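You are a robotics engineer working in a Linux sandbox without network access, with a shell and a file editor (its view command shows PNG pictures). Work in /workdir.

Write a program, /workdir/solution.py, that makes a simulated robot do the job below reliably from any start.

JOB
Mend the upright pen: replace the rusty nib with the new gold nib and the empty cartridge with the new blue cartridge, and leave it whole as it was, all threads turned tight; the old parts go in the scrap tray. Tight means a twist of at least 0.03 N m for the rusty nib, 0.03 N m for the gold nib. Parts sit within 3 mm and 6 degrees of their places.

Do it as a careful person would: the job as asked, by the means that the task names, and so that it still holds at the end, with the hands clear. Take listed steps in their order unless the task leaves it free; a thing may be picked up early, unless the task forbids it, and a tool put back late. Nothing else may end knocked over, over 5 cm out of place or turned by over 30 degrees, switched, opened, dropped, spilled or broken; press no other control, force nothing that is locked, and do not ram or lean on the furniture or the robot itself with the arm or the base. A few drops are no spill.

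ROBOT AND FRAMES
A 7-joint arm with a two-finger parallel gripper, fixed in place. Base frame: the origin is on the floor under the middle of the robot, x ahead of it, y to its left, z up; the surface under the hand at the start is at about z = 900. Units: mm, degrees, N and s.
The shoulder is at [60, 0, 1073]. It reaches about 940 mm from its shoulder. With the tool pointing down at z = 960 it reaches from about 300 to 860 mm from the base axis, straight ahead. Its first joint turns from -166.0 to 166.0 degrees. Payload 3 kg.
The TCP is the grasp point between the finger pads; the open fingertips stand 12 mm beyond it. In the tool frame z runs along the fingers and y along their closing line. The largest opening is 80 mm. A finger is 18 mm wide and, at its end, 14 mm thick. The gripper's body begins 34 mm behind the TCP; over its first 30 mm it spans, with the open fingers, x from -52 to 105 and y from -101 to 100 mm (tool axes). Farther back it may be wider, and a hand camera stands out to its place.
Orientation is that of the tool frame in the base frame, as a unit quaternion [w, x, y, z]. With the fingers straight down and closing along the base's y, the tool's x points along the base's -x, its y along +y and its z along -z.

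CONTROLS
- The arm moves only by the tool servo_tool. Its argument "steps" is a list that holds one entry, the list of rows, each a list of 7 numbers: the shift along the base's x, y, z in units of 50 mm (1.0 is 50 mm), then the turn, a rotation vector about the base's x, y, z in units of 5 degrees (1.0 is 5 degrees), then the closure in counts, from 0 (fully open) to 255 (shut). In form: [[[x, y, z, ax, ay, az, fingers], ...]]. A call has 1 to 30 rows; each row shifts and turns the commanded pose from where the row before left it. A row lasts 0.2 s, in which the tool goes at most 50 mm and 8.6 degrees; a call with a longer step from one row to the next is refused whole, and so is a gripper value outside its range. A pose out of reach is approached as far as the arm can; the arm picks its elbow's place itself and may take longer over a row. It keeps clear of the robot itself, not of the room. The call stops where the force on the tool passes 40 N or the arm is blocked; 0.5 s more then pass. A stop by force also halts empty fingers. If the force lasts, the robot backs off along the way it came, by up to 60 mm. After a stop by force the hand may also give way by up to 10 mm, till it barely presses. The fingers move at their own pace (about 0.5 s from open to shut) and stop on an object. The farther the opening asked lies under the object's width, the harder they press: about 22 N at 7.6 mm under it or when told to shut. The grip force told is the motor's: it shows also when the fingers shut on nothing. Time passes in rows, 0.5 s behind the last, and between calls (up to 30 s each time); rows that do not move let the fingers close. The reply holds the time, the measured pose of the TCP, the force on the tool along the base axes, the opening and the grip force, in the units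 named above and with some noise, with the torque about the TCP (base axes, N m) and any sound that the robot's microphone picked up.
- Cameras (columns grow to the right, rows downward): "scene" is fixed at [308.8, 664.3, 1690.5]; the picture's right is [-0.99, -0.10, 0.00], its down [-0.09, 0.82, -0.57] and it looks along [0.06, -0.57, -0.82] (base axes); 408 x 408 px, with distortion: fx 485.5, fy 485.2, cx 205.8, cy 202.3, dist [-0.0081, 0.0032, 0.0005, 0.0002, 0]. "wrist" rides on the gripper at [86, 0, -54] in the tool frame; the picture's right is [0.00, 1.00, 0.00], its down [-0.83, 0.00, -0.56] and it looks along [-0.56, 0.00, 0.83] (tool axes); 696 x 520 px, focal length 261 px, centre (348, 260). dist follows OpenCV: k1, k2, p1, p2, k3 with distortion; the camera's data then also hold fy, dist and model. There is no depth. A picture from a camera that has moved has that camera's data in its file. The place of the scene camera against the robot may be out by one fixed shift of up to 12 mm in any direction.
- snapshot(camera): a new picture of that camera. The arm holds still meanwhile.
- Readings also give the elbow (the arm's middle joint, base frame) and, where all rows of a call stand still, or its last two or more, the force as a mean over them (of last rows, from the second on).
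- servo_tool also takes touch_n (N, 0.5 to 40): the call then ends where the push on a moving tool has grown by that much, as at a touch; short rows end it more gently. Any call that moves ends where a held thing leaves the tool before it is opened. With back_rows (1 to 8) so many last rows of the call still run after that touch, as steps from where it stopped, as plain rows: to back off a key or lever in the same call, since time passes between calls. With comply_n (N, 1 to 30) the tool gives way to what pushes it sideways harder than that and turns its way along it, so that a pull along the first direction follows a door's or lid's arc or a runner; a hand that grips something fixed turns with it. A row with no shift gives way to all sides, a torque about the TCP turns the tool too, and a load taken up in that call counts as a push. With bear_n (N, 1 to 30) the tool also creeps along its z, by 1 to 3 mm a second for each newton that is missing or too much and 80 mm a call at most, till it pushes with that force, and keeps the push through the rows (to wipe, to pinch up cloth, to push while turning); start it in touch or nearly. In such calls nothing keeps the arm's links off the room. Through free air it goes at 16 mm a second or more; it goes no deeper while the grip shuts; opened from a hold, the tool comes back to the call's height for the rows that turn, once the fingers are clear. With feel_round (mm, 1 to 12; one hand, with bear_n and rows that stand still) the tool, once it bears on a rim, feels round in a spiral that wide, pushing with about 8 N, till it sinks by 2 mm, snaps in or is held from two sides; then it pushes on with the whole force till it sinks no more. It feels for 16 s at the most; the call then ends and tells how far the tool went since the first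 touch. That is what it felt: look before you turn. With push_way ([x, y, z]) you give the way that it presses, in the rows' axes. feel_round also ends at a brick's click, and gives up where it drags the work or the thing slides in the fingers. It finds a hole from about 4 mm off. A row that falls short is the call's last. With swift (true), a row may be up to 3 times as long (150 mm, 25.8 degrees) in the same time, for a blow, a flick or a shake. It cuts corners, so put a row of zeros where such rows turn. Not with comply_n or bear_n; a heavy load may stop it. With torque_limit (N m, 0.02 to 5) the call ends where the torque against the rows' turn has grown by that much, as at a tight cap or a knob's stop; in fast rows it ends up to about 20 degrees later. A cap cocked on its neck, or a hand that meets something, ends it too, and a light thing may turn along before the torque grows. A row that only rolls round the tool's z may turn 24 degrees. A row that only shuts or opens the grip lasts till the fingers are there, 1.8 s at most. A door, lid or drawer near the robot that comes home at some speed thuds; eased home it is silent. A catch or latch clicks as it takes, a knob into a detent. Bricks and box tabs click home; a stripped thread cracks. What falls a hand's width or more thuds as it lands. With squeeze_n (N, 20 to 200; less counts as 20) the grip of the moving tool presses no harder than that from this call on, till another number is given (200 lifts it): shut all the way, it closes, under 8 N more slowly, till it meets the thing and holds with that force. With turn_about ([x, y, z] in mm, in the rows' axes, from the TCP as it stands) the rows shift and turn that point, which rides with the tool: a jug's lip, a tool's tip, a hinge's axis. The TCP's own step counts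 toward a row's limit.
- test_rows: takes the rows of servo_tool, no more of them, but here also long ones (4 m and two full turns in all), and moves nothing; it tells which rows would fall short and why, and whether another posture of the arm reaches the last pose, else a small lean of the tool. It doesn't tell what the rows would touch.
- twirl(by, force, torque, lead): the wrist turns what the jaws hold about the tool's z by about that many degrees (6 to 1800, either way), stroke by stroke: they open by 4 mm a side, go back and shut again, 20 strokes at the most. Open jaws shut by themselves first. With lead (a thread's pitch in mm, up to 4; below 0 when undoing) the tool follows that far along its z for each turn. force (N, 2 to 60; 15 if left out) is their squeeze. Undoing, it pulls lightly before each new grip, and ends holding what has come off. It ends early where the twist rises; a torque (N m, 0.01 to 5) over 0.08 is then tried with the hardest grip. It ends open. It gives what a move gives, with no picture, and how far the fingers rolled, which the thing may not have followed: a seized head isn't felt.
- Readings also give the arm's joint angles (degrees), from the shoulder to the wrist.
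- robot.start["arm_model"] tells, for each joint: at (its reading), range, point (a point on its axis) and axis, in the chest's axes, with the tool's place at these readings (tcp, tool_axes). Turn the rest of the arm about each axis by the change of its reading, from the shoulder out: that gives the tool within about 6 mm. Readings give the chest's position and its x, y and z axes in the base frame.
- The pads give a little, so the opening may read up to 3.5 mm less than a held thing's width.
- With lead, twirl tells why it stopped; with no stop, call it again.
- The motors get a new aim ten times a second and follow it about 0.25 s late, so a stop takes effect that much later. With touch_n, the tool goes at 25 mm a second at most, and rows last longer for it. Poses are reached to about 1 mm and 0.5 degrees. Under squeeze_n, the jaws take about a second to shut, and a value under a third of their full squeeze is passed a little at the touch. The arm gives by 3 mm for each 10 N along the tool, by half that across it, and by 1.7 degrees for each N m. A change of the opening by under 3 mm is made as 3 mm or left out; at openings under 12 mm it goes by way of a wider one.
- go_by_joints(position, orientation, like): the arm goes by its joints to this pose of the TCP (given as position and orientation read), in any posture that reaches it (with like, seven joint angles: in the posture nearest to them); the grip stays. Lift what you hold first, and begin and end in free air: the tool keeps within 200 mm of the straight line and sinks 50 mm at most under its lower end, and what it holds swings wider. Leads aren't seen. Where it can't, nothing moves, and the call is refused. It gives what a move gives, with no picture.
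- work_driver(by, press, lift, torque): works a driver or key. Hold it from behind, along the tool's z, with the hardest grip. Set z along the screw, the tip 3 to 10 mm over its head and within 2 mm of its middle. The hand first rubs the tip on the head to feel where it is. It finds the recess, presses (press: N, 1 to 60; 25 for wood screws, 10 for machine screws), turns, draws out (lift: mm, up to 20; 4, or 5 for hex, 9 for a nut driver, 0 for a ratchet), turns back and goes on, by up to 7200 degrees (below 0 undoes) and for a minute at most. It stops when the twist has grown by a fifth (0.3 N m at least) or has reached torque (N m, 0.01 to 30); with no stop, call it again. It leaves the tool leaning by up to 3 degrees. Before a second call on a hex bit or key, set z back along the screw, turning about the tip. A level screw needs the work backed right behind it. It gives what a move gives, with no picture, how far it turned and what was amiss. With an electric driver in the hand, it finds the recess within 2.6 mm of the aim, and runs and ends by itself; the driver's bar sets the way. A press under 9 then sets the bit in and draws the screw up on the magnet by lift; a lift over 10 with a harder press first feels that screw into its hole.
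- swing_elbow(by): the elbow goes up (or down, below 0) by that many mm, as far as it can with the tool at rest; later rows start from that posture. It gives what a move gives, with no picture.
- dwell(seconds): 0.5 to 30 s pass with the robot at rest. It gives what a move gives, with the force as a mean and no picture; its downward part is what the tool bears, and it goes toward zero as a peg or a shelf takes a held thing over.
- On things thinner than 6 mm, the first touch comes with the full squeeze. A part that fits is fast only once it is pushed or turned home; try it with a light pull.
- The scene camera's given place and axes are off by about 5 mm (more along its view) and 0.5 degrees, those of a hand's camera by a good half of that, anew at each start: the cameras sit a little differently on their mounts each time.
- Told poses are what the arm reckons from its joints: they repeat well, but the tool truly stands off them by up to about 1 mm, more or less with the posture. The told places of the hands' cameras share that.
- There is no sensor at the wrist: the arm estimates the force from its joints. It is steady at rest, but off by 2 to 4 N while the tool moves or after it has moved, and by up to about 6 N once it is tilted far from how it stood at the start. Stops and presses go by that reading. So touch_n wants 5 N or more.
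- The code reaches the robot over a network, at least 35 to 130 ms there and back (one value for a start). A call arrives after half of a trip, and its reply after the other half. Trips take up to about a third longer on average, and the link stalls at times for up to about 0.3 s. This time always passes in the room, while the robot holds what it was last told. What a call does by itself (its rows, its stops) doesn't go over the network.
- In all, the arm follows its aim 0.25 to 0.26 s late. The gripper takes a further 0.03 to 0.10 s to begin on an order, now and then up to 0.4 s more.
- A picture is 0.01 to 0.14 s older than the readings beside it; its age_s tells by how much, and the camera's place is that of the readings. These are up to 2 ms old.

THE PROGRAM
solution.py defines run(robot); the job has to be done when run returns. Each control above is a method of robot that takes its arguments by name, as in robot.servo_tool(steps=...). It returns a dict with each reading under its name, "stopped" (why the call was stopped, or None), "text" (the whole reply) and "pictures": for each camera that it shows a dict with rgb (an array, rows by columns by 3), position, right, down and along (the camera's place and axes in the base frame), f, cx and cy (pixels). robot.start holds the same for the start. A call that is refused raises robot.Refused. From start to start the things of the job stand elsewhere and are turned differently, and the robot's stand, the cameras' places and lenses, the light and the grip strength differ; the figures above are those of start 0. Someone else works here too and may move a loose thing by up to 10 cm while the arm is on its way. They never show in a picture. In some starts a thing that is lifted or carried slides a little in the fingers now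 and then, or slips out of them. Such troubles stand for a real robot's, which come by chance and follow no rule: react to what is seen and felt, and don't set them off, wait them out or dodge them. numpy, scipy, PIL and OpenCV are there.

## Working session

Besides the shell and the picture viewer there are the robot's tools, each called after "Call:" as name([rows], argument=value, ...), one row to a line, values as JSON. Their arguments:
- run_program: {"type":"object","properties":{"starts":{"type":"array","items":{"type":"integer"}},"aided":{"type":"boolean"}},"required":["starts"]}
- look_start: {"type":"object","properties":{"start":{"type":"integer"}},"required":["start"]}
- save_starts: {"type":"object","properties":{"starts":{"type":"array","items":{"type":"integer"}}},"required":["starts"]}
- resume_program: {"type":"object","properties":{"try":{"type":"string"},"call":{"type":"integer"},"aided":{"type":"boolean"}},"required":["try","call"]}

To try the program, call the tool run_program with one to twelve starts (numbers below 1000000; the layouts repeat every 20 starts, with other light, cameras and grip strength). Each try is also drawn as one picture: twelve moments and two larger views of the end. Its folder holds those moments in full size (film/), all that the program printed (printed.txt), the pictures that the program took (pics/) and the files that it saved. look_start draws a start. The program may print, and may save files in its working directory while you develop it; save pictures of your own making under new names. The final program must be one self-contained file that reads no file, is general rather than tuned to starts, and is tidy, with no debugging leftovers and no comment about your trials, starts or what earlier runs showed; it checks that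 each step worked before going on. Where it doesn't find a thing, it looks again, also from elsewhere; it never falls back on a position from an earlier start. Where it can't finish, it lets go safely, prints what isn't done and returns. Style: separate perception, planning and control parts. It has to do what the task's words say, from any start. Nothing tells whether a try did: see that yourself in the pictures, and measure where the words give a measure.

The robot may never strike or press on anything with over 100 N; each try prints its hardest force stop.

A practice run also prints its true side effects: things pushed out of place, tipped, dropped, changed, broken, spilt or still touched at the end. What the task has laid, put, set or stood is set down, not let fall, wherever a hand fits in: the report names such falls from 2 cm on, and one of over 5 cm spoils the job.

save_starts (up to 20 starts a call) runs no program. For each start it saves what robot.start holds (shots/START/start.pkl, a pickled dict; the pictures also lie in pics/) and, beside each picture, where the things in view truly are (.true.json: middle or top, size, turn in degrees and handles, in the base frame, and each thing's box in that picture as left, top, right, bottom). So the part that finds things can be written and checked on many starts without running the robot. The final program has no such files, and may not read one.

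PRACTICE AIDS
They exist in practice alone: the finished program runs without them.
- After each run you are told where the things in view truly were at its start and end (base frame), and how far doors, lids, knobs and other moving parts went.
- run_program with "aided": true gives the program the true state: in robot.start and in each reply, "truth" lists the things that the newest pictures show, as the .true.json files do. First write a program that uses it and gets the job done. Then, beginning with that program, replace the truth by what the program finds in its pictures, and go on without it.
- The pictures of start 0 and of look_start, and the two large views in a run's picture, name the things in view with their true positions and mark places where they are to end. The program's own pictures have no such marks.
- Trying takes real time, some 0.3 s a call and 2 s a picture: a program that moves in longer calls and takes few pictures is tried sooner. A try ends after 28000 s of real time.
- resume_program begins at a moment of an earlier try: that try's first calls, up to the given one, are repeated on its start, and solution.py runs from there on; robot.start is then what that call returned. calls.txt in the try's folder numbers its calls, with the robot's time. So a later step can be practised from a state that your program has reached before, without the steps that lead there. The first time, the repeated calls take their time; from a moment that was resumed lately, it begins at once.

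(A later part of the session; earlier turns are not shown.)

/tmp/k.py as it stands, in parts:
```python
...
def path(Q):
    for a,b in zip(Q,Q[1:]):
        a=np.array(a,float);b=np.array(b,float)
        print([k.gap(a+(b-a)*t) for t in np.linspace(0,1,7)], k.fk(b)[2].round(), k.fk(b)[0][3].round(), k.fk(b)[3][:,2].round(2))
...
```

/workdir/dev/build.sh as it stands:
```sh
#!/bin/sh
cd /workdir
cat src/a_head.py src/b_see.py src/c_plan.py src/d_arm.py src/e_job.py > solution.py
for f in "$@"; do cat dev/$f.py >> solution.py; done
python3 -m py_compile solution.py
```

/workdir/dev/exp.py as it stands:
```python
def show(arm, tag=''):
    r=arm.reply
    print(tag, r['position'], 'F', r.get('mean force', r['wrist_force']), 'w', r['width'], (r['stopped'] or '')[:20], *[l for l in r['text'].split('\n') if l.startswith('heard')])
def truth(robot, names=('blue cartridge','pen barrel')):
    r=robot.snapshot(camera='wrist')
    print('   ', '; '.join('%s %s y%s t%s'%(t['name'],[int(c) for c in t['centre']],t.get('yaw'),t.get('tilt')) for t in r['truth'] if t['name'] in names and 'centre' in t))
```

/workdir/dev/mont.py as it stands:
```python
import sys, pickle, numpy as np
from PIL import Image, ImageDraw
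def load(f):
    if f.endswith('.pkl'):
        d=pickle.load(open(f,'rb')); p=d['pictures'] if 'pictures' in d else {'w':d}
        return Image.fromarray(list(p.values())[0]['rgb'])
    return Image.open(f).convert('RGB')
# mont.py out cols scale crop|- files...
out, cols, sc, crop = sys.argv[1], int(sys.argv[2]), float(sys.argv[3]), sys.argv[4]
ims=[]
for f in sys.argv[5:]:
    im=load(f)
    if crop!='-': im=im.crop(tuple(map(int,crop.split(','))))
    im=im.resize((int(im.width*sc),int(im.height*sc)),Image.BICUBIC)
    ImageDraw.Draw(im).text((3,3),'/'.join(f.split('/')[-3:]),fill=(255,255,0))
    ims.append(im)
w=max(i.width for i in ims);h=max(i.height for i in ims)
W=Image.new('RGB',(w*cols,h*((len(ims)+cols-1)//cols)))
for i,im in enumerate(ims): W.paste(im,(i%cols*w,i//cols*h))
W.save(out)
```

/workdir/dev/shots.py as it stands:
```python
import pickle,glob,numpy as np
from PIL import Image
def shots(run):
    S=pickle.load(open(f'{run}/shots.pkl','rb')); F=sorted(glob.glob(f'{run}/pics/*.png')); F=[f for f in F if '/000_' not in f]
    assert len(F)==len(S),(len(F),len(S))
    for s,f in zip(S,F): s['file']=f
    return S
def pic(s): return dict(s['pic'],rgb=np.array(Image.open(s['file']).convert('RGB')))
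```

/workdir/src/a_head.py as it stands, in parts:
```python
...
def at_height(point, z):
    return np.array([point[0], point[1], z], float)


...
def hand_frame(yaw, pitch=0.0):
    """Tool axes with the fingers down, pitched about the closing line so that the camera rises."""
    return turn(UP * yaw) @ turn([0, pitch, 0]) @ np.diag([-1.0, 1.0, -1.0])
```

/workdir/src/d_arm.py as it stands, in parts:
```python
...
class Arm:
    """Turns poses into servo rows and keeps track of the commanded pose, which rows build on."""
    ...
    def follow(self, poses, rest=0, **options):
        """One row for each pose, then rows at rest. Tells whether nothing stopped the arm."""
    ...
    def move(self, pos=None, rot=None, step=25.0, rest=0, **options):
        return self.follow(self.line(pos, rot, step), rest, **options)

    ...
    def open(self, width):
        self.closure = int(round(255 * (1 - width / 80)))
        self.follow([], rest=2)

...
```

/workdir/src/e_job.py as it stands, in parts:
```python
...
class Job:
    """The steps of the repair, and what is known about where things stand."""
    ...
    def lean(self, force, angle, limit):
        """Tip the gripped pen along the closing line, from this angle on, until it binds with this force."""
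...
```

```bash
cd /workdir && for s in 2 3 4 5 7 10 12 16; do echo "== $s"; grep -o "#[0-9]* snap.*HELD.*" runs/044_start$s/trace.txt | sed 's/ snap.*HELD//' | tr '\n' ';'; echo; grep -o "heard: [a-z ]*" runs/044_start$s/trace.txt | cut -c1-14| tr '\n' ';'; echo; grep "twirl" runs/044_start$s/trace.txt | sed 's/.*fingers rolled//' | cut -c1-40 | tr '\n' ';'; echo; done
```

```text
== 2
#36 cap x0.2 y-0.1 slid-0.0 t0;#38 cap x0.7 y-0.9 slid-0.1 t0;#100 rusty nib x-1.0 y0.3 slid-0.9 t0;#138 empty cartridge x-0.8 y0.6 slid1.7 t1;#177 blue cartridge x-0.1 y0.2 slid-0.6 t0;#179 blue cartridge x-0.6 y0.0 slid0.2 t0;#207 gold nib x-0.4 y-0.1 slid-0.3 t1;#209 gold nib x-0.9 y0.0 slid0.4 t1;#279 cap x0.8 y-0.4 slid-0.6 t0;#281 cap x1.1 y-0.6 slid-0.2 t0;
heard: pop;heard: snap st;
: 86.0 strokes: 3 stopped: the twist at ;
== 3
#34 cap x-0.5 y-0.8 slid0.4 t0;#36 cap x-0.3 y-0.5 slid0.2 t0;#104 rusty nib x0.8 y-0.5 slid-1.3 t1;#140 empty cartridge x-1.0 y-0.5 slid-1.1 t1;#176 blue cartridge x-0.2 y0.4 slid-0.2 t0;#178 blue cartridge x-0.7 y0.0 slid-0.2 t0;#208 gold nib x-1.0 y0.3 slid-1.1 t1;#210 gold nib x-1.1 y0.3 slid-1.2 t1;
heard: pop;
: 165.0 strokes: 3 stopped: the twist at;
== 4
#37 cap x1.5 y-1.2 slid-0.2 t0;#39 cap x0.8 y-0.4 slid-0.4 t0;#94 rusty nib x0.0 y0.7 slid-1.6 t0;#131 empty cartridge x-0.2 y-0.4 slid-0.7 t1;#154 blue cartridge x-0.4 y-0.2 slid1.1 t0;#156 blue cartridge x-0.5 y0.4 slid0.2 t0;#190 gold nib x0.4 y-0.1 slid-0.5 t0;#192 gold nib x1.1 y0.3 slid-1.0 t0;#271 cap x2.0 y-1.3 slid-0.7 t0;#273 cap x0.2 y-0.5 slid-1.0 t0;
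heard: pop;heard: snap st;
: 86.0 strokes: 2 stopped: the grip shut;: 2.0 strokes: 2 stopped: the twist at t;
== 5
#38 cap x2.0 y-1.4 slid0.5 t0;#40 cap x1.2 y-1.6 slid0.4 t0;#106 rusty nib x-1.2 y0.4 slid-0.9 t2;#141 empty cartridge x0.1 y-0.6 slid-1.0 t2;#166 blue cartridge x0.8 y-0.1 slid-0.4 t1;#168 blue cartridge x-0.0 y-1.6 slid-0.2 t0;#200 gold nib x0.9 y0.4 slid-1.3 t0;#202 gold nib x0.0 y0.3 slid-1.5 t0;#276 cap x1.6 y-0.1 slid0.4 t1;#278 cap x1.6 y-1.4 slid-0.4 t0;
heard: pop;heard: snap st;
: 123.0 strokes: 2 stopped: the grip shu;: 2.0 strokes: 2 stopped: the twist at t;
== 7
#39 cap x0.9 y-1.1 slid-0.1 t1;#41 cap x0.9 y0.1 slid-0.3 t0;#98 rusty nib x0.0 y0.0 slid-0.3 t3;#136 empty cartridge x0.5 y-0.3 slid-0.5 t1;#173 blue cartridge x-0.1 y0.6 slid-0.4 t0;#175 blue cartridge x-0.3 y0.6 slid-0.3 t0;#203 gold nib x0.5 y0.1 slid0.3 t1;#205 gold nib x0.2 y0.1 slid0.5 t1;#273 cap x0.5 y-0.5 slid-0.3 t0;#275 cap x0.7 y-0.4 slid-0.2 t0;
heard: pop;heard: snap st;
: 87.0 strokes: 3 stopped: the twist at ;
== 10
#35 cap x0.4 y-2.2 slid0.7 t2;#37 cap x-0.4 y-1.5 slid1.3 t2;#97 rusty nib x1.2 y-0.2 slid-0.9 t2;#134 empty cartridge x-0.4 y-0.8 slid0.5 t2;#175 blue cartridge x-1.1 y0.1 slid1.3 t0;#177 blue cartridge x-1.1 y0.1 slid1.8 t0;
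heard: pop;

== 12
#37 cap x1.3 y-0.5 slid-0.0 t1;#39 cap x1.2 y-0.4 slid0.3 t1;#109 rusty nib x0.9 y-0.1 slid-1.9 t2;#145 empty cartridge x1.1 y0.1 slid-0.9 t1;#183 blue cartridge x1.1 y-0.1 slid0.4 t0;#185 blue cartridge x0.2 y-0.2 slid-0.3 t0;#216 gold nib x0.6 y-0.4 slid0.8 t1;#218 gold nib x-0.0 y0.2 slid0.7 t1;
heard: pop;
: 155.0 strokes: 3 stopped: the twist at;
== 16
#36 cap x1.6 y-0.2 slid0.4 t0;#38 cap x1.5 y-1.0 slid0.0 t0;#96 rusty nib x0.8 y0.5 slid-0.4 t3;#132 empty cartridge x-0.3 y-0.8 slid-0.6 t1;#172 blue cartridge x-0.5 y-0.7 slid0.7 t0;#174 blue cartridge x-0.7 y0.3 slid0.2 t0;#208 gold nib x-0.1 y0.1 slid0.1 t0;#210 gold nib x0.1 y-0.3 slid-0.1 t0;#282 cap x1.3 y-0.0 slid-0.5 t0;#284 cap x1.0 y-0.2 slid-0.4 t0;
heard: pop;heard: snap st;
: 86.0 strokes: 2 stopped: the grip shut;: 2.0 strokes: 2 stopped: the twist at t;
```

```bash
cd /workdir && sed -n '/> lift cap/,/> unscrew/p' runs/044_start3/trace.txt | cut -c1-220 | head -30; grep -n "pen cap" runs/044_start3/trace.txt | cut -c1-250 | tail -8; echo ======; sed -n '/> fit_new_cartridge/,$p' runs/044_start10/trace.txt | cut -c1-150 | head -60
```

```text
  > lift cap
    #32 servo t 53.0 [369.0, 260.4, 1125.4] F [1.1, -0.5, -1.6] w 16.5
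  > measure_seat cap
    < choose_yaw 239.99
    #33 servo t 59.2 [400.1, 340.1, 1125.4] F [-0.26, 1.28, 0.34] w 16.5
    #34 snap [400.1, 340.1, 1125.4] pen cap [400, 341, 1102] y98.0 t0; rusty nib [369, 260, 1008] y-90.0 t0; pen barrel [370, 260, 943] y-90.0 t0; HELD cap x-0.5 y-0.8 slid0.4 t0
    #35 servo t 62.8 [400.6, 339.9, 1125.2] F [0.65, 0.38, 0.7] w 16.5
    #36 snap [400.6, 339.9, 1125.2] pen cap [400, 340, 1102] y179.0 t0; HELD cap x-0.3 y-0.5 slid0.2 t0
    < fit_rods [[[400.0, 340.0, 0.0]],1.00]
  < measure_seat [[400.0, 340.0, 0.0],239.99,[V,V]]
  > lower_into [400.0, 340.0, 0.0] 239.99 930.00 924.00
    #37 servo t 65.4 [401.1, 339.4, 998.3] F [1.58, 0.44, -0.27] w 16.5
    #38 servo t 66.3 [400.0, 339.5, 998.5] F [1.8, 1.1, 0.1] w 16.5
    #39 servo t 68.2 [400.0, 340.0, 990.3] F [1.8, 0.6, 0.2] w 16.5 stopped in row 7: the force on the tool changed by as much as was asked; the commanded pose now lies on the row's line, as far alo
    #40 servo t 69.0 [400.0, 340.0, 994.3] F [0.4, 0.9, -1.0] w 16.5
    #41 servo t 70.0 [400.0, 340.1, 994.2] F [0.4, 1.0, -1.1] w 16.5
    #42 servo t 70.9 [401.1, 341.2, 994.1] F [1.6, 0.6, -0.8] w 16.5
    #43 servo t 71.9 [401.1, 341.1, 994.2] F [1.5, 0.6, -0.7] w 16.5
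    #44 servo t 72.8 [400.0, 340.1, 994.2] F [1.7, 1.1, 0.6] w 16.5
    #45 servo t 73.8 [399.9, 340.6, 994.6] F [1.2, 0.1, 0.2] w 16.5
    #46 servo t 74.8 [401.1, 340.5, 994.7] F [1.1, -0.5, -0.7] w 16.5
    #47 servo t 76.7 [401.3, 341.1, 981.7] F [0.9, 1.0, 3.0] w 16.2
  > push_down 978.00 6
    #48 servo t 78.3 [401.5, 341.0, 978.5] F [-0.4, 0.1, 1.9] w 16.2 stopped in row 5: the force on the tool changed by as much as was asked; the commanded pose now lies on the row's line, as far alo
  > release cap
    #49 servo t 84.0 [401.5, 341.0, 978.5] F [-0.19, 0.04, 1.41] w 16.5
> unscrew_old_nib
6:    #4 snap [327.0, 225.7, 1230.2] blue cartridge [387, 383, 941] y-74.0 t0; gold nib [375, 426, 957] y-74.0 t0; pen cap [369, 260, 1017] y-90.0 t0; pen barrel [370, 260, 943] y-90.0 t0; scrap tray [392, 163, 909] y-175.0 t0; spares block [387, 383
48:      #28 snap [374.0, 268.0, 1040.5] pen cap [372, 266, 1017] y-90.0 t5; pen barrel [371, 261, 943] y-90.0 t4
51:      #30 snap [374.9, 269.9, 1052.1] pen cap [373, 267, 1029] y-90.0 t6; rusty nib [373, 265, 1008] y-90.0 t4
60:    #34 snap [400.1, 340.1, 1125.4] pen cap [400, 341, 1102] y98.0 t0; rusty nib [369, 260, 1008] y-90.0 t0; pen barrel [370, 260, 943] y-90.0 t0; HELD cap x-0.5 y-0.8 slid0.4 t0
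62:    #36 snap [400.6, 339.9, 1125.2] pen cap [400, 340, 1102] y179.0 t0; HELD cap x-0.3 y-0.5 slid0.2 t0
85:    #52 snap [370.9, 264.6, 1069.3] pen cap [372, 265, 1046] y-16.0 t3; rusty nib [367, 255, 1008] y-90.0 t5; pen barrel [369, 259, 943] y-90.0 t4
87:    #54 snap [368.8, 260.8, 1067.8] pen cap [392, 337, 939] y-17.0 t89; rusty nib [370, 260, 1008] y-89.0 t0; pen barrel [370, 260, 943] y-89.0 t0
======
> fit_new_cartridge
  > stand_barrel
    > measure_barrel -48.54
      #143 servo t 232.7 [418.3, 310.1, 1066.3] F [-1.06, 0.28, -0.64] w 21.2
      #144 snap [418.3, 310.1, 1066.3] empty cartridge [422, 137, 908] y-138.0 t90
      #145 servo t 236.3 [418.1, 310.1, 1066.3] F [-1.19, -0.93, -0.23] w 21.2
      #146 snap [418.1, 310.1, 1066.3] 
      < fit_rods [[[420.3, 311.1, 0.0]],0.86]
    #147 servo t 237.7 [418.1, 310.1, 1066.3] F [-1.3, -0.74, -0.32] w 30.4
    #148 servo t 239.7 [418.0, 309.5, 1001.3] F [-0.3, 0.2, -0.2] w 30.4
    #149 servo t 241.4 [417.9, 309.8, 974.4] F [-0.8, -0.4, -0.5] w 30.4
    #150 servo t 242.3 [418.7, 310.6, 974.4] F [-0.6, -0.3, -0.1] w 30.4
    #151 servo t 243.3 [418.6, 310.5, 974.4] F [-0.7, -0.3, -0.1] w 30.4
    #152 servo t 244.2 [418.6, 309.5, 974.2] F [-1.5, 0.9, -0.2] w 30.4
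    #153 servo t 245.2 [418.6, 309.5, 974.2] F [-1.5, 0.9, -0.2] w 30.4
    #154 servo t 246.1 [418.6, 309.5, 974.1] F [-1.4, 0.9, -0.3] w 30.4
    #155 servo t 247.1 [419.2, 310.1, 974.3] F [-1.9, -0.1, -1.6] w 30.4
    #156 servo t 248.6 [418.9, 310.5, 974.5] F [-1.61, 0.02, 0.35] w 14.4
    #157 servo t 249.7 [418.9, 310.5, 974.5] F [-1.3, -0.1, 0.4] w 14.4 stopped in row 3: the force on the tool changed by as much as was asked; the c
    #158 servo t 250.9 [418.9, 310.4, 974.5] F [-1.39, -0.18, 0.28] w 26.4
    > measure_barrel -55.17
      #159 servo t 255.0 [419.7, 311.3, 1065.2] F [-1.7, -0.11, -0.4] w 26.4
      #160 snap [419.7, 311.3, 1065.2] pen barrel [420, 310, 943] y-90.0 t0
      #161 servo t 258.4 [419.5, 311.7, 1064.9] F [-1.68, -0.06, 0.4] w 26.4
      #162 snap [419.5, 311.7, 1064.9] 
      < fit_rods [[[418.8, 309.7, 0.0]],0.89]
  > take_from_block blue cartridge
    > measure_seat blue cartridge None
      < choose_yaw 5.74
      #163 servo t 263.5 [334.9, 473.8, 1065.0] F [-0.55, -1.27, -0.1] w 26.4
      #164 snap [334.9, 473.8, 1065.0] 
      #165 servo t 266.9 [335.2, 473.7, 1064.9] F [-0.77, 1.0, 1.06] w 26.4
      #166 snap [335.2, 473.7, 1064.9] 
      < fit_rods [[[336.0, 472.9, 0.0]],1.00]
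    < measure_seat [[336.0, 472.9, 0.0],5.74,[V,V]]
    > grip blue cartridge [336.0, 472.9, 965.0] 5.74
      #167 servo t 268.0 [335.2, 473.7, 1064.9] F [-0.78, 1.46, 1.36] w 21.2
      #168 servo t 269.9 [335.7, 473.2, 999.3] F [-1.77, -0.41, 0.23] w 21.2
      #169 servo t 271.9 [335.5, 473.7, 964.8] F [-1.2, -1.0, -1.4] w 21.2
      #170 servo t 272.8 [335.3, 473.8, 964.8] F [-1.3, -1.1, -1.3] w 21.2
      #171 servo t 273.8 [336.0, 472.9, 964.9] F [-0.9, -0.5, -1.1] w 21.2
      #172 servo t 275.3 [336.0, 472.9, 964.9] F [-0.97, -0.56, -1.04] w 6.4
    < grip True
    > lift blue cartridge
      #173 servo t 277.9 [336.0, 472.3, 1075.6] F [-0.9, -1.3, -0.6] w 6.4
  < take_from_block 5.74
  > measure_barrel 5.74
    #174 servo t 281.4 [419.0, 309.9, 1075.3] F [-0.38, -1.16, -0.38] w 6.4
    #175 snap [419.0, 309.9, 1075.3] blue cartridge [419, 311, 1050] y-23.0 t0; HELD blue cartridge x-1.1 y0.1 slid1.3 t0
    #176 servo t 284.8 [418.8, 309.8, 1074.8] F [-0.24, 0.33, -0.18] w 6.4
    #177 snap [418.8, 309.8, 1074.8] blue cartridge [420, 310, 1049] y-103.0 t0; HELD blue cartridge x-1.1 y0.1 slid1.8 t0
    < fit_rods [[[418.6, 309.6, 0.0]],0.91]
  > lower_into [418.6, 309.6, 0.0] 5.74 980.00 972.50
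    #178 servo t 286.5 [418.3, 309.6, 1048.3] F [-1.58, 0.2, -0.33] w 6.4
    #179 servo t 289.3 [418.8, 309.2, 1033.0] F [0.0, -0.7, 1.7] w 6.4 stopped in row 10: the force on the tool changed by as much as was asked; the c
    #180 servo t 290.0 [418.7, 309.9, 1036.9] F [-1.4, -0.3, 0.9] w 6.4
    #181 servo t 291.0 [417.5, 309.7, 1036.9] F [-0.5, -1.3, 0.7] w 6.4
    #182 servo t 292.5 [418.1, 309.5, 1032.6] F [-1.4, 0.2, 1.9] w 6.4 stopped in row 4: the force on the tool changed by as much as was asked; the co
    #183 servo t 293.2 [417.7, 309.9, 1036.3] F [-1.3, -1.2, -1.1] w 6.4
    #184 servo t 294.2 [418.7, 309.8, 1036.7] F [-1.9, -1.2, -0.3] w 6.4
```

```bash
cd /workdir && sed -n '80,92p' runs/044_start3/trace.txt | cut -c1-260; sed -n '46,54p' runs/044_start3/calls.txt; grep -B3 -A8 "twirl" runs/044_start4/trace.txt | cut -c1-260 | head -30; grep -n "spot_clip" runs/044_start*/trace.txt | cut -c1-80
```

```text
    #49 servo t 84.0 [401.5, 341.0, 978.5] F [-0.19, 0.04, 1.41] w 16.5
> unscrew_old_nib
  > measure_barrel -34.92
    #50 servo t 90.6 [370.9, 264.7, 1069.0] F [10.1, 12.9, -1.8] w 16.5
    #51 servo t 91.6 [370.9, 264.6, 1069.3] F [9.71, 12.32, -0.25] w 16.5
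    #52 snap [370.9, 264.6, 1069.3] pen cap [372, 265, 1046] y-16.0 t3; rusty nib [367, 255, 1008] y-90.0 t5; pen barrel [369, 259, 943] y-90.0 t4
    #53 servo t 95.0 [368.8, 260.8, 1067.8] F [3.04, -0.82, 0.05] w 31.4
    #54 snap [368.8, 260.8, 1067.8] pen cap [392, 337, 939] y-17.0 t89; rusty nib [370, 260, 1008] y-89.0 t0; pen barrel [370, 260, 943] y-89.0 t0
    < fit_rods [[[370.2, 260.2, 0.0]],0.82]
  > grip rusty nib [370.2, 260.2, 1008.5] -34.92
    #55 servo t 96.3 [368.8, 260.8, 1067.8] F [3.26, -0.92, 0.28] w 26.4
    #56 servo t 97.9 [370.0, 260.5, 1062.0] F [0.86, -0.44, 1.56] w 26.4
    #57 servo t 100.7 [369.8, 261.1, 1008.2] F [0.7, -0.1, 0.2] w 26.4
46 74.8 s servo_tool
47 76.7 s servo_tool
48 78.3 s servo_tool
49 84.0 s servo_tool
50 90.6 s servo_tool
51 91.6 s servo_tool
52 91.7 s snapshot
53 95.0 s servo_tool
54 95.1 s snapshot
    #236 servo t 397.4 [522.1, 249.3, 1010.0] F [-0.27, 2.06, 3.55] w 11.8
    #237 servo t 398.5 [522.3, 248.1, 1009.9] F [0.05, 2.84, 3.18] w 11.8
  < lean 8.50
  #238 twirl t 416.0 [523.0, 249.1, 1007.4] F [0.37, -0.04, 0.64] w 0.0 fingers rolled: 86.0 strokes: 2 stopped: the grip shut on nothing
  > straighten
    #239 servo t 417.4 [521.3, 257.8, 1008.8] F [5.6, -5.7, 0.6] w 0.0
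  > regrip gold nib 44.54 1009.50
    #240 servo t 419.8 [522.5, 256.5, 1009.2] F [1.52, -0.79, 0.83] w 25.9
    #241 servo t 421.0 [518.7, 260.5, 1007.7] F [0.4, -0.7, 1.4] w 25.9
    #242 servo t 422.0 [519.7, 260.0, 1008.7] F [-0.1, -0.4, 1.1] w 25.9
    #243 servo t 423.5 [519.7, 260.0, 1008.6] F [-0.11, -0.39, 1.08] w 11.8
  > lean 7 8.50 8.50
    #244 servo t 425.5 [522.0, 248.1, 1008.8] F [-0.72, 2.4, 0.27] w 11.8
  < lean 8.50
  #245 twirl t 436.9 [521.3, 249.2, 1009.2] F [0.39, -0.69, 0.27] w 20.0 fingers rolled: 2.0 strokes: 2 stopped: the twist at the wrist rose to the torque asked for
  > straighten
    #246 servo t 438.2 [519.2, 259.9, 1010.5] F [0.1, -1.0, -0.3] w 20.0
> put_cap_on
  > measure_seat cap
    < choose_yaw 187.55
    #247 servo t 442.0 [495.3, 412.9, 1068.4] F [-0.23, 0.21, 0.81] w 20.0
    #248 snap [495.3, 412.9, 1068.4] blue cartridge [520, 260, 962] y-61.0 t1; gold nib [520, 260, 1008] y-177.0 t0; pen barrel [520, 260, 943] y-66.0 t0
    #249 servo t 445.7 [495.0, 413.3, 1068.9] F [-0.06, -0.22, 0.37] w 20.0
runs/044_start10/trace.txt:18:    < spot_clip -179.83
runs/044_start12/trace.txt:18:    < spot_clip -137.14
runs/044_start12/trace.txt:413:  < spot_clip None
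runs/044_start16/trace.txt:18:    < spot_clip -179.55
runs/044_start16/trace.txt:418:  < spot_clip -108.33
runs/044_start2/trace.txt:18:    < spot_clip -179.07
runs/044_start2/trace.txt:408:  < spot_clip 165.97
runs/044_start3/trace.txt:18:    < spot_clip 175.69
runs/044_start4/trace.txt:18:    < spot_clip 175.84
runs/044_start4/trace.txt:403:  < spot_clip 176.24
runs/044_start5/trace.txt:18:    < spot_clip 176.16
runs/044_start5/trace.txt:409:  < spot_clip 159.35
runs/044_start7/trace.txt:22:    < spot_clip -139.50
runs/044_start7/trace.txt:405:  < spot_clip -143.91
```

View /workdir/runs/044_start3/film.png

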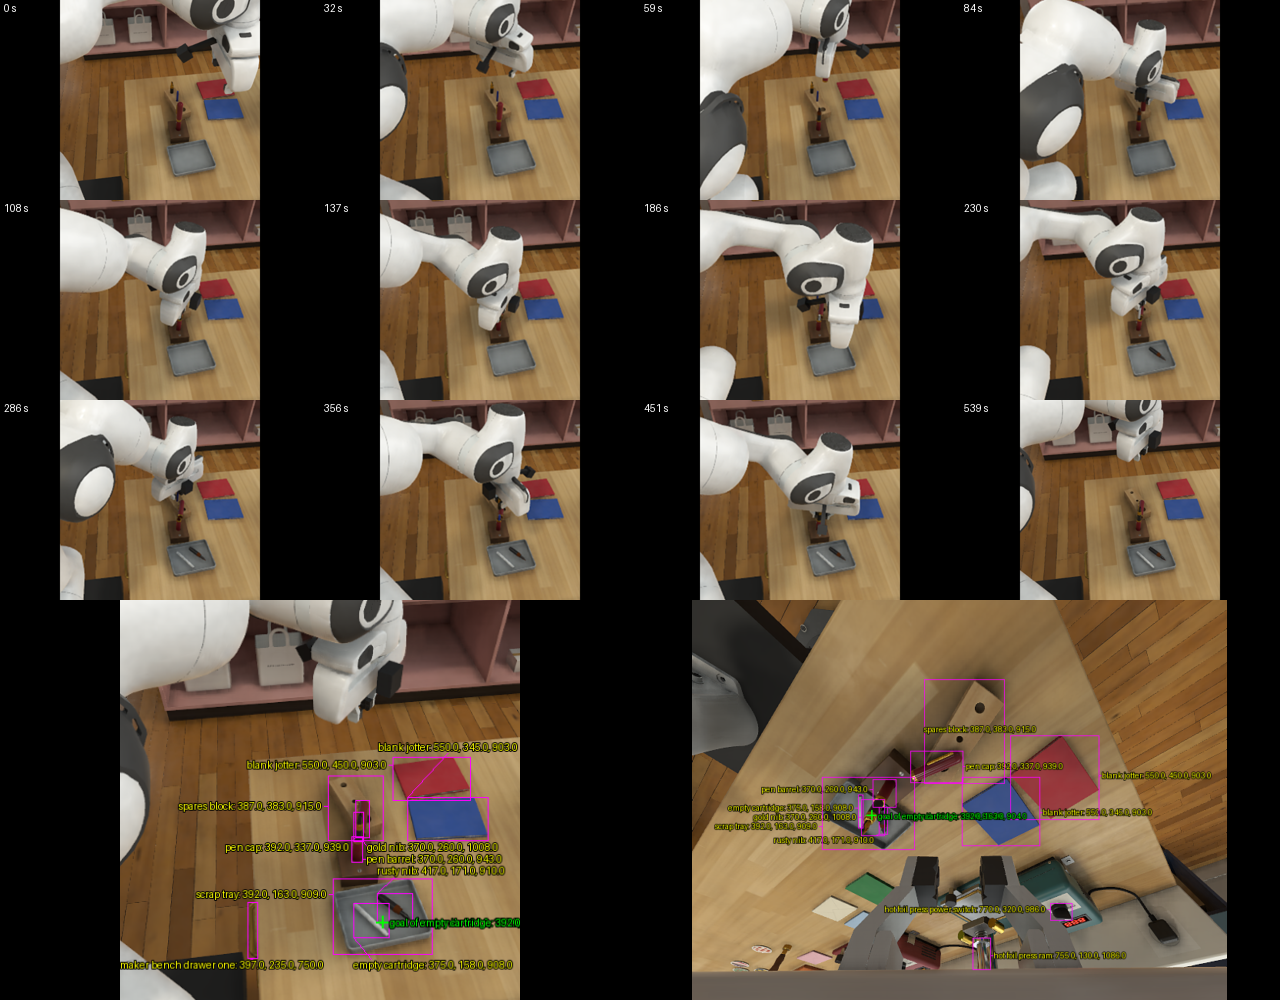

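```bash
cd /workdir && cat > dev/e3.py <<'E'
def run(robot):
    arm=Arm(robot); arm.closure=255
    show(arm)
    arm.open(31); print(arm.reply['text'])
    for k in range(3):
        if arm.width>25: break
        arm.open(31+4*(k+1)); show(arm,arm.reply['t']); print(arm.reply['grip_force'])
    truth(robot,('pen cap',))
E
dev/build.sh exp e3
```

```text
(no output)
```

Call:
resume_program(try="runs/044_start3", call=48, aided=true)

```text
start 3: the program ran to its end; ended at 92 s after 4 calls; force stops 0; side effects: pen cap is still touched; picture: runs/045_start3/film.png
truly, at the start (base frame, mm): blue cartridge middle [387.0, 383.0, 941.0], turned -74.0 degrees; gold nib middle [375.0, 426.0, 957.0], turned -74.0 degrees; pen cap middle [369.0, 260.0, 1017.0], turned -90.0 degrees; scrap tray top [392.0, 163.0, 904.0], turned -175.0 degrees; pen barrel middle [370.0, 260.0, 943.0], turned -90.0 degrees; scrap tray middle [392.0, 163.0, 909.0], turned -175.0 degrees; hot foil press lever middle [743.0, 23.0, 1222.0], turned to -0.0 degrees (shut 0.0, open 65.0); hot foil press ram middle [755.0, 130.0, 1086.0], slid to -0.0 (shut 0.0, open 36.0); spares block middle [387.0, 383.0, 915.0], turned -74.0 degrees; blank jotter middle [550.0, 345.0, 903.0], turned -94.0 degrees; hot foil press die middle [755.0, 130.0, 969.0], slid to -0.0 (shut 0.0, open 18.0); blank jotter middle [550.0, -35.0, 903.0], turned -91.0 degrees; hot foil press power switch middle [770.0, 320.0, 986.0], turned to -45.0 degrees (shut -45.0, open 45.0); blank jotter middle [550.0, 450.0, 903.0], turned -87.0 degrees; hot foil press table middle [748.0, 130.0, 921.0], slid to 0.0 (shut 0.0, open 130.0)
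truly, at the end (base frame, mm): blue cartridge middle [391.0, 380.0, 941.0], turned -68.0 degrees; gold nib middle [376.0, 422.0, 957.0], turned -69.0 degrees; pen cap middle [410.0, 337.0, 955.0], turned 179.0 degrees; rusty nib middle [369.0, 260.0, 1008.0], turned -90.0 degrees; scrap tray top [392.0, 163.0, 904.0], turned -175.0 degrees; spares block middle [392.0, 380.0, 915.0], turned -69.0 degrees; pen barrel middle [370.0, 260.0, 943.0], turned -90.0 degrees; blank jotter middle [550.0, 345.0, 903.0], turned -94.0 degrees; scrap tray middle [392.0, 163.0, 909.0], turned -175.0 degrees; blank jotter middle [550.0, 450.0, 903.0], turned -87.0 degrees; maker bench drawer one middle [397.0, 235.0, 750.0], slid to 0.0 (shut 0.0, open 331.0); maker bench drawer two middle [397.0, 235.0, 604.0], slid to 0.0 (shut 0.0, open 331.0); blank jotter middle [550.0, -35.0, 903.0], turned -91.0 degrees
truly, parts that move: hot foil press lever turns from 0 (shut) to 65 (open) degrees: -0 at the start, -0 to -0 on the way, -0 at the end; hot foil press ram slides from 0 (shut) to 36 (open) mm: -0 at the start, -0 to -0 on the way, -0 at the end; hot foil press die slides from 0 (shut) to 18 (open) mm: -0 at the start, -0 to -0 on the way, -0 at the end; hot foil press power switch turns from -45 (shut) to 45 (open) degrees: -45 at the start, -45 to -45 on the way, -45 at the end; hot foil press table slides from 0 (shut) to 130 (open) mm: 0 at the start, 0 to 0 on the way, 0 at the end; maker bench drawer one slides from 0 (shut) to 331 (open) mm: 0 at the start, 0 to 0 on the way, 0 at the end; maker bench drawer two slides from 0 (shut) to 331 (open) mm: 0 at the start, 0 to 0 on the way, 0 at the end
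 [401.5, 340.9, 978.6] F [-0.4, 0.1, 1.9] w 16.2 stopped in row 5: th
t: 84.0
position: [401.5, 340.9, 978.6]
orientation: [-0.002, 0.867, 0.498, 0.001]
wrist_force: [-0.2, 0.2, 1.4]
mean force: [-0.19, 0.04, 1.41]
wrist_torque: [0.01, -0.06, 0.2]
width: 16.5
grip_force: 0.1
joint angles: [109.6, -8.8, -64.4, 137.8, -10.7, 46.4, -186.9]
elbow: [134.0, 13.0, 1391.1]
joints allow a turn about the tool's z of: [310.0, -50.0]
chest position: [-0.0, -0.1, 1073.0]
chest axes: [[1.0, 0.0, 0.0], [0.0, 1.0, 0.0], [0.0, 0.0, 1.0]]
89.8 [401.5, 340.9, 978.6] F [-0.23, 0.02, 1.36] w 16.5 
0.0
92.0 [401.5, 341.0, 978.6] F [-0.31, 0.11, 1.31] w 38.6 
0.0
    pen cap [410, 337, 955] y179.0 t3
```

```bash
cd /workdir && for s in 2 3 4 5 7 10 12 16; do echo -n "$s: "; sed -n '/> take_cap_off/,/> unscrew_old/p' runs/044_start$s/trace.txt | grep -o " w [0-9.]*" | uniq | tr -d '\n'; echo -n " | "; sed -n '/> put_cap_on/,$p' runs/044_start$s/trace.txt | grep -o " w [0-9.]*" | uniq | tr -d '\n'; grep -h "choose_yaw" runs/044_start$s/trace.txt | head -1; done; python3 - <<'E'
import sys; sys.path.insert(0,'/workdir/dev')
from shots import *
import subprocess,glob
S=shots('/workdir/runs/044_start3')
fs=[s['file'] for s in S if s['n'] in (28,36,52)]+sorted(glob.glob('/workdir/runs/045_start3/pics/*wrist.png'))[-1:]
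subprocess.run(['python3','/workdir/dev/mont.py','/tmp/m.png','4','2.2','268,230,428,470']+fs)
E
```

```text
2:  w 31.4 w 16.0 w 16.1 w 31.2 |  w 19.8 w 30.8 w 17.1 w 16.9 w 31.0 w 0.0  < choose_yaw -23.91
3:  w 31.4 w 16.5 w 16.2 w 16.5 |  w 20.8  < choose_yaw -28.92
4:  w 31.4 w 16.3 w 31.1 |  w 20.0 w 30.7 w 16.3 w 31.1 w 0.0  < choose_yaw -27.46
5:  w 30.6 w 16.3 w 16.0 w 16.3 w 16.0 w 30.9 |  w 19.7 w 30.6 w 16.0 w 30.9 w 0.0  < choose_yaw -26.77
7:  w 31.7 w 16.5 w 16.7 w 16.5 w 30.6 |  w 20.7 w 30.8 w 16.1 w 31.2 w 0.0  < choose_yaw 15.58
10:  w 31.2 w 16.8 w 17.2 w 31.2 |   < choose_yaw -22.17
12:  w 31.0 w 16.2 w 16.1 w 16.0 w 16.1 w 31.1 |  w 21.0 w 31.0 w 19.1 w 31.1 w 18.6  < choose_yaw 20.17
16:  w 31.2 w 16.0 w 31.0 |  w 19.5 w 31.5 w 16.0 w 31.0 w 0.0  < choose_yaw -24.01
```

View /tmp/m.png

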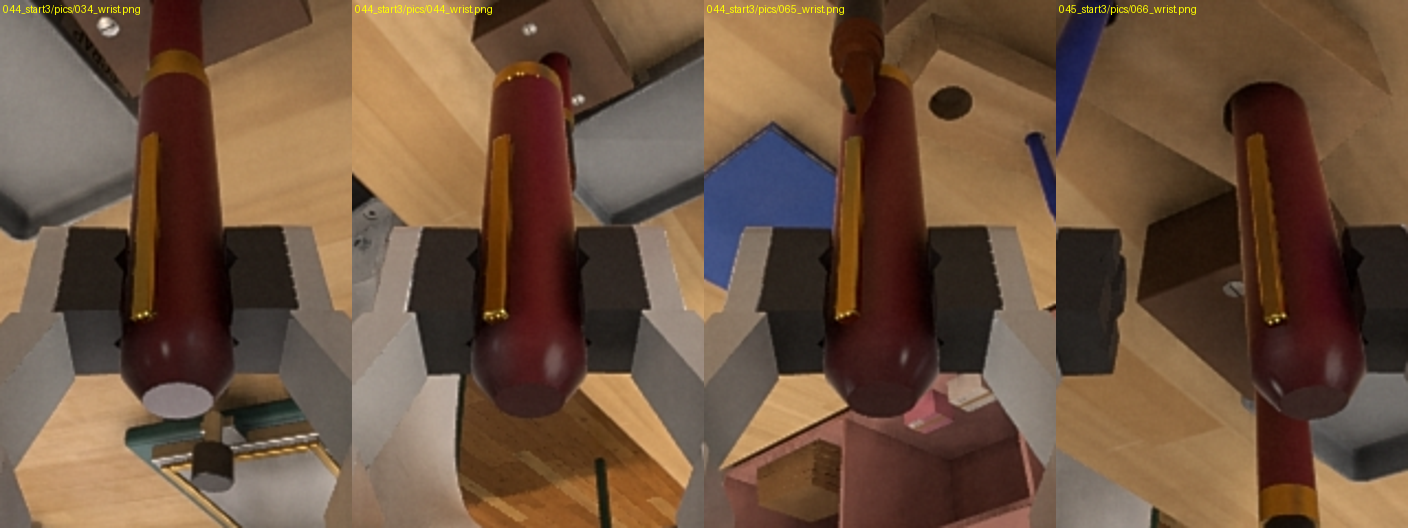

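```bash
cd /workdir && sed -n '36,58p' runs/044_start3/trace.txt | cut -c1-130; cat > dev/e3.py <<'E'
def run(robot):
    arm=Arm(robot); arm.closure=255
    show(arm)
    arm.open(24); show(arm,arm.reply['t'])
    truth(robot,('pen cap',))
E
dev/build.sh exp e3
```

```text
  > pull_off cap -28.92 11 7.50 [14]
    > grip cap [369.3, 260.1, 1040.0] -28.92
      #21 servo t 38.2 [385.8, 382.2, 1082.7] F [0.04, -0.33, 0.88] w 31.4
      #22 servo t 40.6 [369.3, 260.2, 1076.6] F [0.0, -0.2, 1.2] w 31.4
      #23 servo t 42.7 [369.5, 260.7, 1040.6] F [1.1, 0.1, 1.5] w 31.4
      #24 servo t 44.3 [369.5, 260.7, 1040.6] F [1.09, 0.13, 1.63] w 16.5
    < grip True
    > lean 11 4 7.50
      #25 servo t 45.9 [373.2, 267.1, 1040.6] F [1.13, -2.68, 5.1] w 16.5
      #26 servo t 47.0 [373.5, 267.6, 1040.5] F [-2.24, -5.61, 5.61] w 16.5
      #27 servo t 48.2 [374.0, 268.0, 1040.5] F [-5.34, -9.37, 5.78] w 16.5
    < lean 5.50
      #28 snap [374.0, 268.0, 1040.5] pen cap [372, 266, 1017] y-90.0 t5; pen barrel [371, 261, 943] y-90.0 t4
    < band 973.00
    #29 servo t 49.6 [374.9, 269.9, 1052.1] F [-3.3, -4.2, -1.5] w 16.5 heard: pop
      #30 snap [374.9, 269.9, 1052.1] pen cap [373, 267, 1029] y-90.0 t6; rusty nib [373, 265, 1008] y-90.0 t4
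    < band 972.25
    > straighten
      #31 servo t 51.3 [368.7, 260.8, 1054.2] F [1.4, -0.7, 0.1] w 16.5
  > lift cap
    #32 servo t 53.0 [369.0, 260.4, 1125.4] F [1.1, -0.5, -1.6] w 16.5
  > measure_seat cap
    < choose_yaw 239.99
```

Call:
resume_program(try="runs/044_start3", call=38, aided=true)

```text
start 3: the program ran to its end; ended at 72 s after 2 calls; force stops 0; side effects: pen cap is still touched; picture: runs/046_start3/film.png
truly, at the start (base frame, mm): blue cartridge middle [387.0, 383.0, 941.0], turned -74.0 degrees; gold nib middle [375.0, 426.0, 957.0], turned -74.0 degrees; pen cap middle [369.0, 260.0, 1017.0], turned -90.0 degrees; scrap tray top [392.0, 163.0, 904.0], turned -175.0 degrees; pen barrel middle [370.0, 260.0, 943.0], turned -90.0 degrees; scrap tray middle [392.0, 163.0, 909.0], turned -175.0 degrees; hot foil press lever middle [743.0, 23.0, 1222.0], turned to -0.0 degrees (shut 0.0, open 65.0); hot foil press ram middle [755.0, 130.0, 1086.0], slid to -0.0 (shut 0.0, open 36.0); spares block middle [387.0, 383.0, 915.0], turned -74.0 degrees; blank jotter middle [550.0, 345.0, 903.0], turned -94.0 degrees; hot foil press die middle [755.0, 130.0, 969.0], slid to -0.0 (shut 0.0, open 18.0); blank jotter middle [550.0, -35.0, 903.0], turned -91.0 degrees; hot foil press power switch middle [770.0, 320.0, 986.0], turned to -45.0 degrees (shut -45.0, open 45.0); blank jotter middle [550.0, 450.0, 903.0], turned -87.0 degrees; hot foil press table middle [748.0, 130.0, 921.0], slid to 0.0 (shut 0.0, open 130.0)
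truly, at the end (base frame, mm): blue cartridge middle [387.0, 383.0, 941.0], turned -74.0 degrees; gold nib middle [375.0, 426.0, 957.0], turned -74.0 degrees; pen cap middle [400.0, 340.0, 975.0], turned 179.0 degrees; rusty nib middle [369.0, 260.0, 1008.0], turned -90.0 degrees; scrap tray top [392.0, 163.0, 904.0], turned -175.0 degrees; spares block middle [387.0, 383.0, 915.0], turned -74.0 degrees; pen barrel middle [370.0, 260.0, 943.0], turned -90.0 degrees; blank jotter middle [550.0, 345.0, 903.0], turned -94.0 degrees; scrap tray middle [392.0, 163.0, 909.0], turned -175.0 degrees; blank jotter middle [550.0, 450.0, 903.0], turned -87.0 degrees; maker bench drawer one middle [397.0, 235.0, 750.0], slid to 0.0 (shut 0.0, open 331.0); maker bench drawer two middle [397.0, 235.0, 604.0], slid to 0.0 (shut 0.0, open 331.0); blank jotter middle [550.0, -35.0, 903.0], turned -91.0 degrees
truly, parts that move: hot foil press lever turns from 0 (shut) to 65 (open) degrees: -0 at the start, -0 to -0 on the way, -0 at the end; hot foil press ram slides from 0 (shut) to 36 (open) mm: -0 at the start, -0 to -0 on the way, -0 at the end; hot foil press die slides from 0 (shut) to 18 (open) mm: -0 at the start, -0 to -0 on the way, -0 at the end; hot foil press power switch turns from -45 (shut) to 45 (open) degrees: -45 at the start, -45 to -45 on the way, -45 at the end; hot foil press table slides from 0 (shut) to 130 (open) mm: 0 at the start, 0 to 0 on the way, 0 at the end; maker bench drawer one slides from 0 (shut) to 331 (open) mm: 0 at the start, 0 to 0 on the way, 0 at the end; maker bench drawer two slides from 0 (shut) to 331 (open) mm: 0 at the start, 0 to 0 on the way, 0 at the end
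 [400.1, 339.4, 998.5] F [1.8, 1.1, 0.1] w 16.5 
72.1 [400.1, 339.4, 998.5] F [1.72, 1.27, 0.09] w 16.5 
    pen cap [400, 340, 975] y179.0 t0
```

Call:
resume_program(try="runs/044_start3", call=24, aided=true)

```text
start 3: the program ran to its end; ended at 46 s after 2 calls; force stops 0; side effects: pen cap is still touched; picture: runs/047_start3/film.png
truly, at the start (base frame, mm): blue cartridge middle [387.0, 383.0, 941.0], turned -74.0 degrees; gold nib middle [375.0, 426.0, 957.0], turned -74.0 degrees; pen cap middle [369.0, 260.0, 1017.0], turned -90.0 degrees; scrap tray top [392.0, 163.0, 904.0], turned -175.0 degrees; pen barrel middle [370.0, 260.0, 943.0], turned -90.0 degrees; scrap tray middle [392.0, 163.0, 909.0], turned -175.0 degrees; hot foil press lever middle [743.0, 23.0, 1222.0], turned to -0.0 degrees (shut 0.0, open 65.0); hot foil press ram middle [755.0, 130.0, 1086.0], slid to -0.0 (shut 0.0, open 36.0); spares block middle [387.0, 383.0, 915.0], turned -74.0 degrees; blank jotter middle [550.0, 345.0, 903.0], turned -94.0 degrees; hot foil press die middle [755.0, 130.0, 969.0], slid to -0.0 (shut 0.0, open 18.0); blank jotter middle [550.0, -35.0, 903.0], turned -91.0 degrees; hot foil press power switch middle [770.0, 320.0, 986.0], turned to -45.0 degrees (shut -45.0, open 45.0); blank jotter middle [550.0, 450.0, 903.0], turned -87.0 degrees; hot foil press table middle [748.0, 130.0, 921.0], slid to 0.0 (shut 0.0, open 130.0)
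truly, at the end (base frame, mm): blue cartridge middle [387.0, 383.0, 941.0], turned -74.0 degrees; gold nib middle [375.0, 426.0, 957.0], turned -74.0 degrees; pen cap middle [370.0, 263.0, 1017.0], turned -90.0 degrees; scrap tray top [392.0, 163.0, 904.0], turned -175.0 degrees; pen barrel middle [370.0, 261.0, 943.0], turned -90.0 degrees; scrap tray middle [392.0, 163.0, 909.0], turned -175.0 degrees; spares block middle [387.0, 383.0, 915.0], turned -74.0 degrees; blank jotter middle [550.0, 345.0, 903.0], turned -94.0 degrees; maker bench drawer one middle [397.0, 235.0, 750.0], slid to 0.0 (shut 0.0, open 331.0); blank jotter middle [550.0, 450.0, 903.0], turned -87.0 degrees; blank jotter middle [550.0, -35.0, 903.0], turned -91.0 degrees; hot foil press power switch middle [770.0, 320.0, 986.0], turned to -45.0 degrees (shut -45.0, open 45.0); hot foil press die middle [755.0, 130.0, 969.0], slid to -0.0 (shut 0.0, open 18.0); hot foil press table middle [748.0, 130.0, 921.0], slid to 0.0 (shut 0.0, open 130.0); maker bench drawer two middle [397.0, 235.0, 604.0], slid to 0.0 (shut 0.0, open 331.0)
truly, parts that move: hot foil press lever turns from 0 (shut) to 65 (open) degrees: -0 at the start, -0 to -0 on the way, -0 at the end; hot foil press ram slides from 0 (shut) to 36 (open) mm: -0 at the start, -0 to -0 on the way, -0 at the end; hot foil press die slides from 0 (shut) to 18 (open) mm: -0 at the start, -0 to -0 on the way, -0 at the end; hot foil press power switch turns from -45 (shut) to 45 (open) degrees: -45 at the start, -45 to -45 on the way, -45 at the end; hot foil press table slides from 0 (shut) to 130 (open) mm: 0 at the start, 0 to 0 on the way, 0 at the end; maker bench drawer one slides from 0 (shut) to 331 (open) mm: 0 at the start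, 0 to 0 on the way, 0 at the end; maker bench drawer two slides from 0 (shut) to 331 (open) mm: 0 at the start, 0 to 0 on the way, 0 at the end
 [369.5, 260.5, 1040.7] F [1.09, 0.13, 1.63] w 16.5 
45.5 [369.5, 260.4, 1040.6] F [1.18, 0.04, 1.39] w 24.4 
    pen cap [370, 263, 1017] y-90.0 t2
```

```bash
cd /workdir && cat > dev/e3.py <<'E'
def run(robot):
    arm=Arm(robot); arm.closure=156
    pen=np.array([369.3,260.1,0]); rng=np.random.default_rng(1)
    def cap():
        r=robot.snapshot(camera='wrist'); t=[t for t in r['truth'] if t['name']=='pen cap'][0]; return t['centre'][:2],t['tilt']
    out={m:[] for m in 'ABC'}
    for k in range(10):
        yaw=-28.92+[0,0,6,12,-6,-12,3,9,-3,-9][k]
        if k: arm.move(at_height(pen+np.append(rng.normal(0,.5,2),0),1040),hand_frame(yaw))
        for m in 'ABC':
            if m=='A': arm.closure=255; arm.follow([],rest=4,squeeze_n=200)
            if m=='B': arm.open(20.5); arm.open(15)
            if m=='C': arm.closure=255; arm.follow([],rest=4,squeeze_n=22)
            w,g=arm.width,arm.reply['grip_force']
            arm.closure=int(255*(1-25/80)); arm.follow([],rest=2,squeeze_n=200)
            c,t=cap(); out[m].append('%.1f/%.0f:%s'%(w,g,'HOOK' if t>=2 or arm.width<23 else 'ok'))
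            if t>=2 or arm.width<23: arm.open(50)
            arm.open(31)
    for m in out: print(m,*out[m])
E
dev/build.sh exp e3
```

```text
(no output)
```

Call:
resume_program(try="runs/044_start3", call=23, aided=true)

```text
start 3: the program ran to its end; ended at 180 s after 140 calls; force stops 0; side effects: none; picture: runs/048_start3/film.png
truly, at the start (base frame, mm): blue cartridge middle [387.0, 383.0, 941.0], turned -74.0 degrees; gold nib middle [375.0, 426.0, 957.0], turned -74.0 degrees; pen cap middle [369.0, 260.0, 1017.0], turned -90.0 degrees; scrap tray top [392.0, 163.0, 904.0], turned -175.0 degrees; pen barrel middle [370.0, 260.0, 943.0], turned -90.0 degrees; scrap tray middle [392.0, 163.0, 909.0], turned -175.0 degrees; hot foil press lever middle [743.0, 23.0, 1222.0], turned to -0.0 degrees (shut 0.0, open 65.0); hot foil press ram middle [755.0, 130.0, 1086.0], slid to -0.0 (shut 0.0, open 36.0); spares block middle [387.0, 383.0, 915.0], turned -74.0 degrees; blank jotter middle [550.0, 345.0, 903.0], turned -94.0 degrees; hot foil press die middle [755.0, 130.0, 969.0], slid to -0.0 (shut 0.0, open 18.0); blank jotter middle [550.0, -35.0, 903.0], turned -91.0 degrees; hot foil press power switch middle [770.0, 320.0, 986.0], turned to -45.0 degrees (shut -45.0, open 45.0); blank jotter middle [550.0, 450.0, 903.0], turned -87.0 degrees; hot foil press table middle [748.0, 130.0, 921.0], slid to 0.0 (shut 0.0, open 130.0)
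truly, at the end (base frame, mm): blue cartridge middle [387.0, 383.0, 941.0], turned -74.0 degrees; gold nib middle [375.0, 426.0, 957.0], turned -74.0 degrees; pen cap middle [368.0, 260.0, 1017.0], turned -91.0 degrees; scrap tray top [392.0, 163.0, 904.0], turned -175.0 degrees; pen barrel middle [370.0, 260.0, 943.0], turned -91.0 degrees; scrap tray middle [392.0, 163.0, 909.0], turned -175.0 degrees; spares block middle [387.0, 383.0, 915.0], turned -74.0 degrees; blank jotter middle [550.0, 345.0, 903.0], turned -94.0 degrees; maker bench drawer one middle [397.0, 235.0, 750.0], slid to 0.0 (shut 0.0, open 331.0); blank jotter middle [550.0, 450.0, 903.0], turned -87.0 degrees; blank jotter middle [550.0, -35.0, 903.0], turned -91.0 degrees; hot foil press power switch middle [770.0, 320.0, 986.0], turned to -45.0 degrees (shut -45.0, open 45.0); hot foil press die middle [755.0, 130.0, 969.0], slid to -0.0 (shut 0.0, open 18.0); hot foil press table middle [748.0, 130.0, 921.0], slid to 0.0 (shut 0.0, open 130.0); maker bench drawer two middle [397.0, 235.0, 604.0], slid to 0.0 (shut 0.0, open 331.0)
truly, parts that move: hot foil press lever turns from 0 (shut) to 65 (open) degrees: -0 at the start, -0 to -0 on the way, -0 at the end; hot foil press ram slides from 0 (shut) to 36 (open) mm: -0 at the start, -0 to -0 on the way, -0 at the end; hot foil press die slides from 0 (shut) to 18 (open) mm: -0 at the start, -0 to -0 on the way, -0 at the end; hot foil press power switch turns from -45 (shut) to 45 (open) degrees: -45 at the start, -45 to -45 on the way, -45 at the end; hot foil press table slides from 0 (shut) to 130 (open) mm: 0 at the start, 0 to 0 on the way, 0 at the end; maker bench drawer one slides from 0 (shut) to 331 (open) mm: 0 at the start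, 0 to 0 on the way, 0 at the end; maker bench drawer two slides from 0 (shut) to 331 (open) mm: 0 at the start, 0 to 0 on the way, 0 at the end
A 16.5/26:HOOK 16.5/26:ok 15.8/26:ok 16.5/26:ok 16.8/26:ok 17.2/26:ok 16.2/26:ok 16.2/26:ok 16.8/26:ok 17.2/26:ok
B 16.5/19:ok 16.5/19:ok 15.8/20:ok 16.5/19:ok 17.2/18:ok 17.2/18:ok 16.2/19:ok 16.2/19:ok 16.8/18:ok 17.2/18:ok
C 16.5/19:ok 16.5/19:ok 15.8/21:ok 16.5/20:ok 17.2/19:ok 17.2/23:ok 16.2/20:ok 16.2/20:ok 16.8/19:ok 17.2/23:ok
```

```bash
cd /workdir && cat > dev/e3.py <<'E'
def run(robot):
    job=Job(robot); arm=job.arm; arm.closure=156
    pen=job.pen=np.array([369.3,260.1,0]); rng=np.random.default_rng(2)
    def cap():
        r=robot.snapshot(camera='wrist'); t=[t for t in r['truth'] if t['name']=='pen cap'][0]; return t['centre'][:2],t['tilt']
    out={m:[] for m in 'ACLM'}
    for k in range(30):
        yaw=-29+rng.uniform(-4,12)
        pos=at_height(pen+np.append(rng.normal(0,.7,2),0),1040+rng.normal(0,.7))
        for m in 'ACLM':
            arm.move(pos,hand_frame(yaw))
            arm.closure=255; arm.follow([],rest=4,squeeze_n=200 if m in 'AL' else 25)
            if m in 'LM':
                job.lean(12,6.25,7.5); arm.move(pos,hand_frame(yaw),step=3)
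            w,g=arm.width,arm.reply['grip_force']
            arm.closure=int(255*(1-25/80)); arm.follow([],rest=2,squeeze_n=200)
            hook=arm.width<23
            if not hook:
                c,t=cap(); hook=np.linalg.norm(np.array(c)+0.5-arm.pos[:2])>2.3
            if hook: out[m].append((k,round(yaw),w,arm.width,c,t)); arm.open(50)
            arm.open(31)
    for m in out: print(m,*out[m])
E
dev/build.sh exp e3
```

```text
(no output)
```

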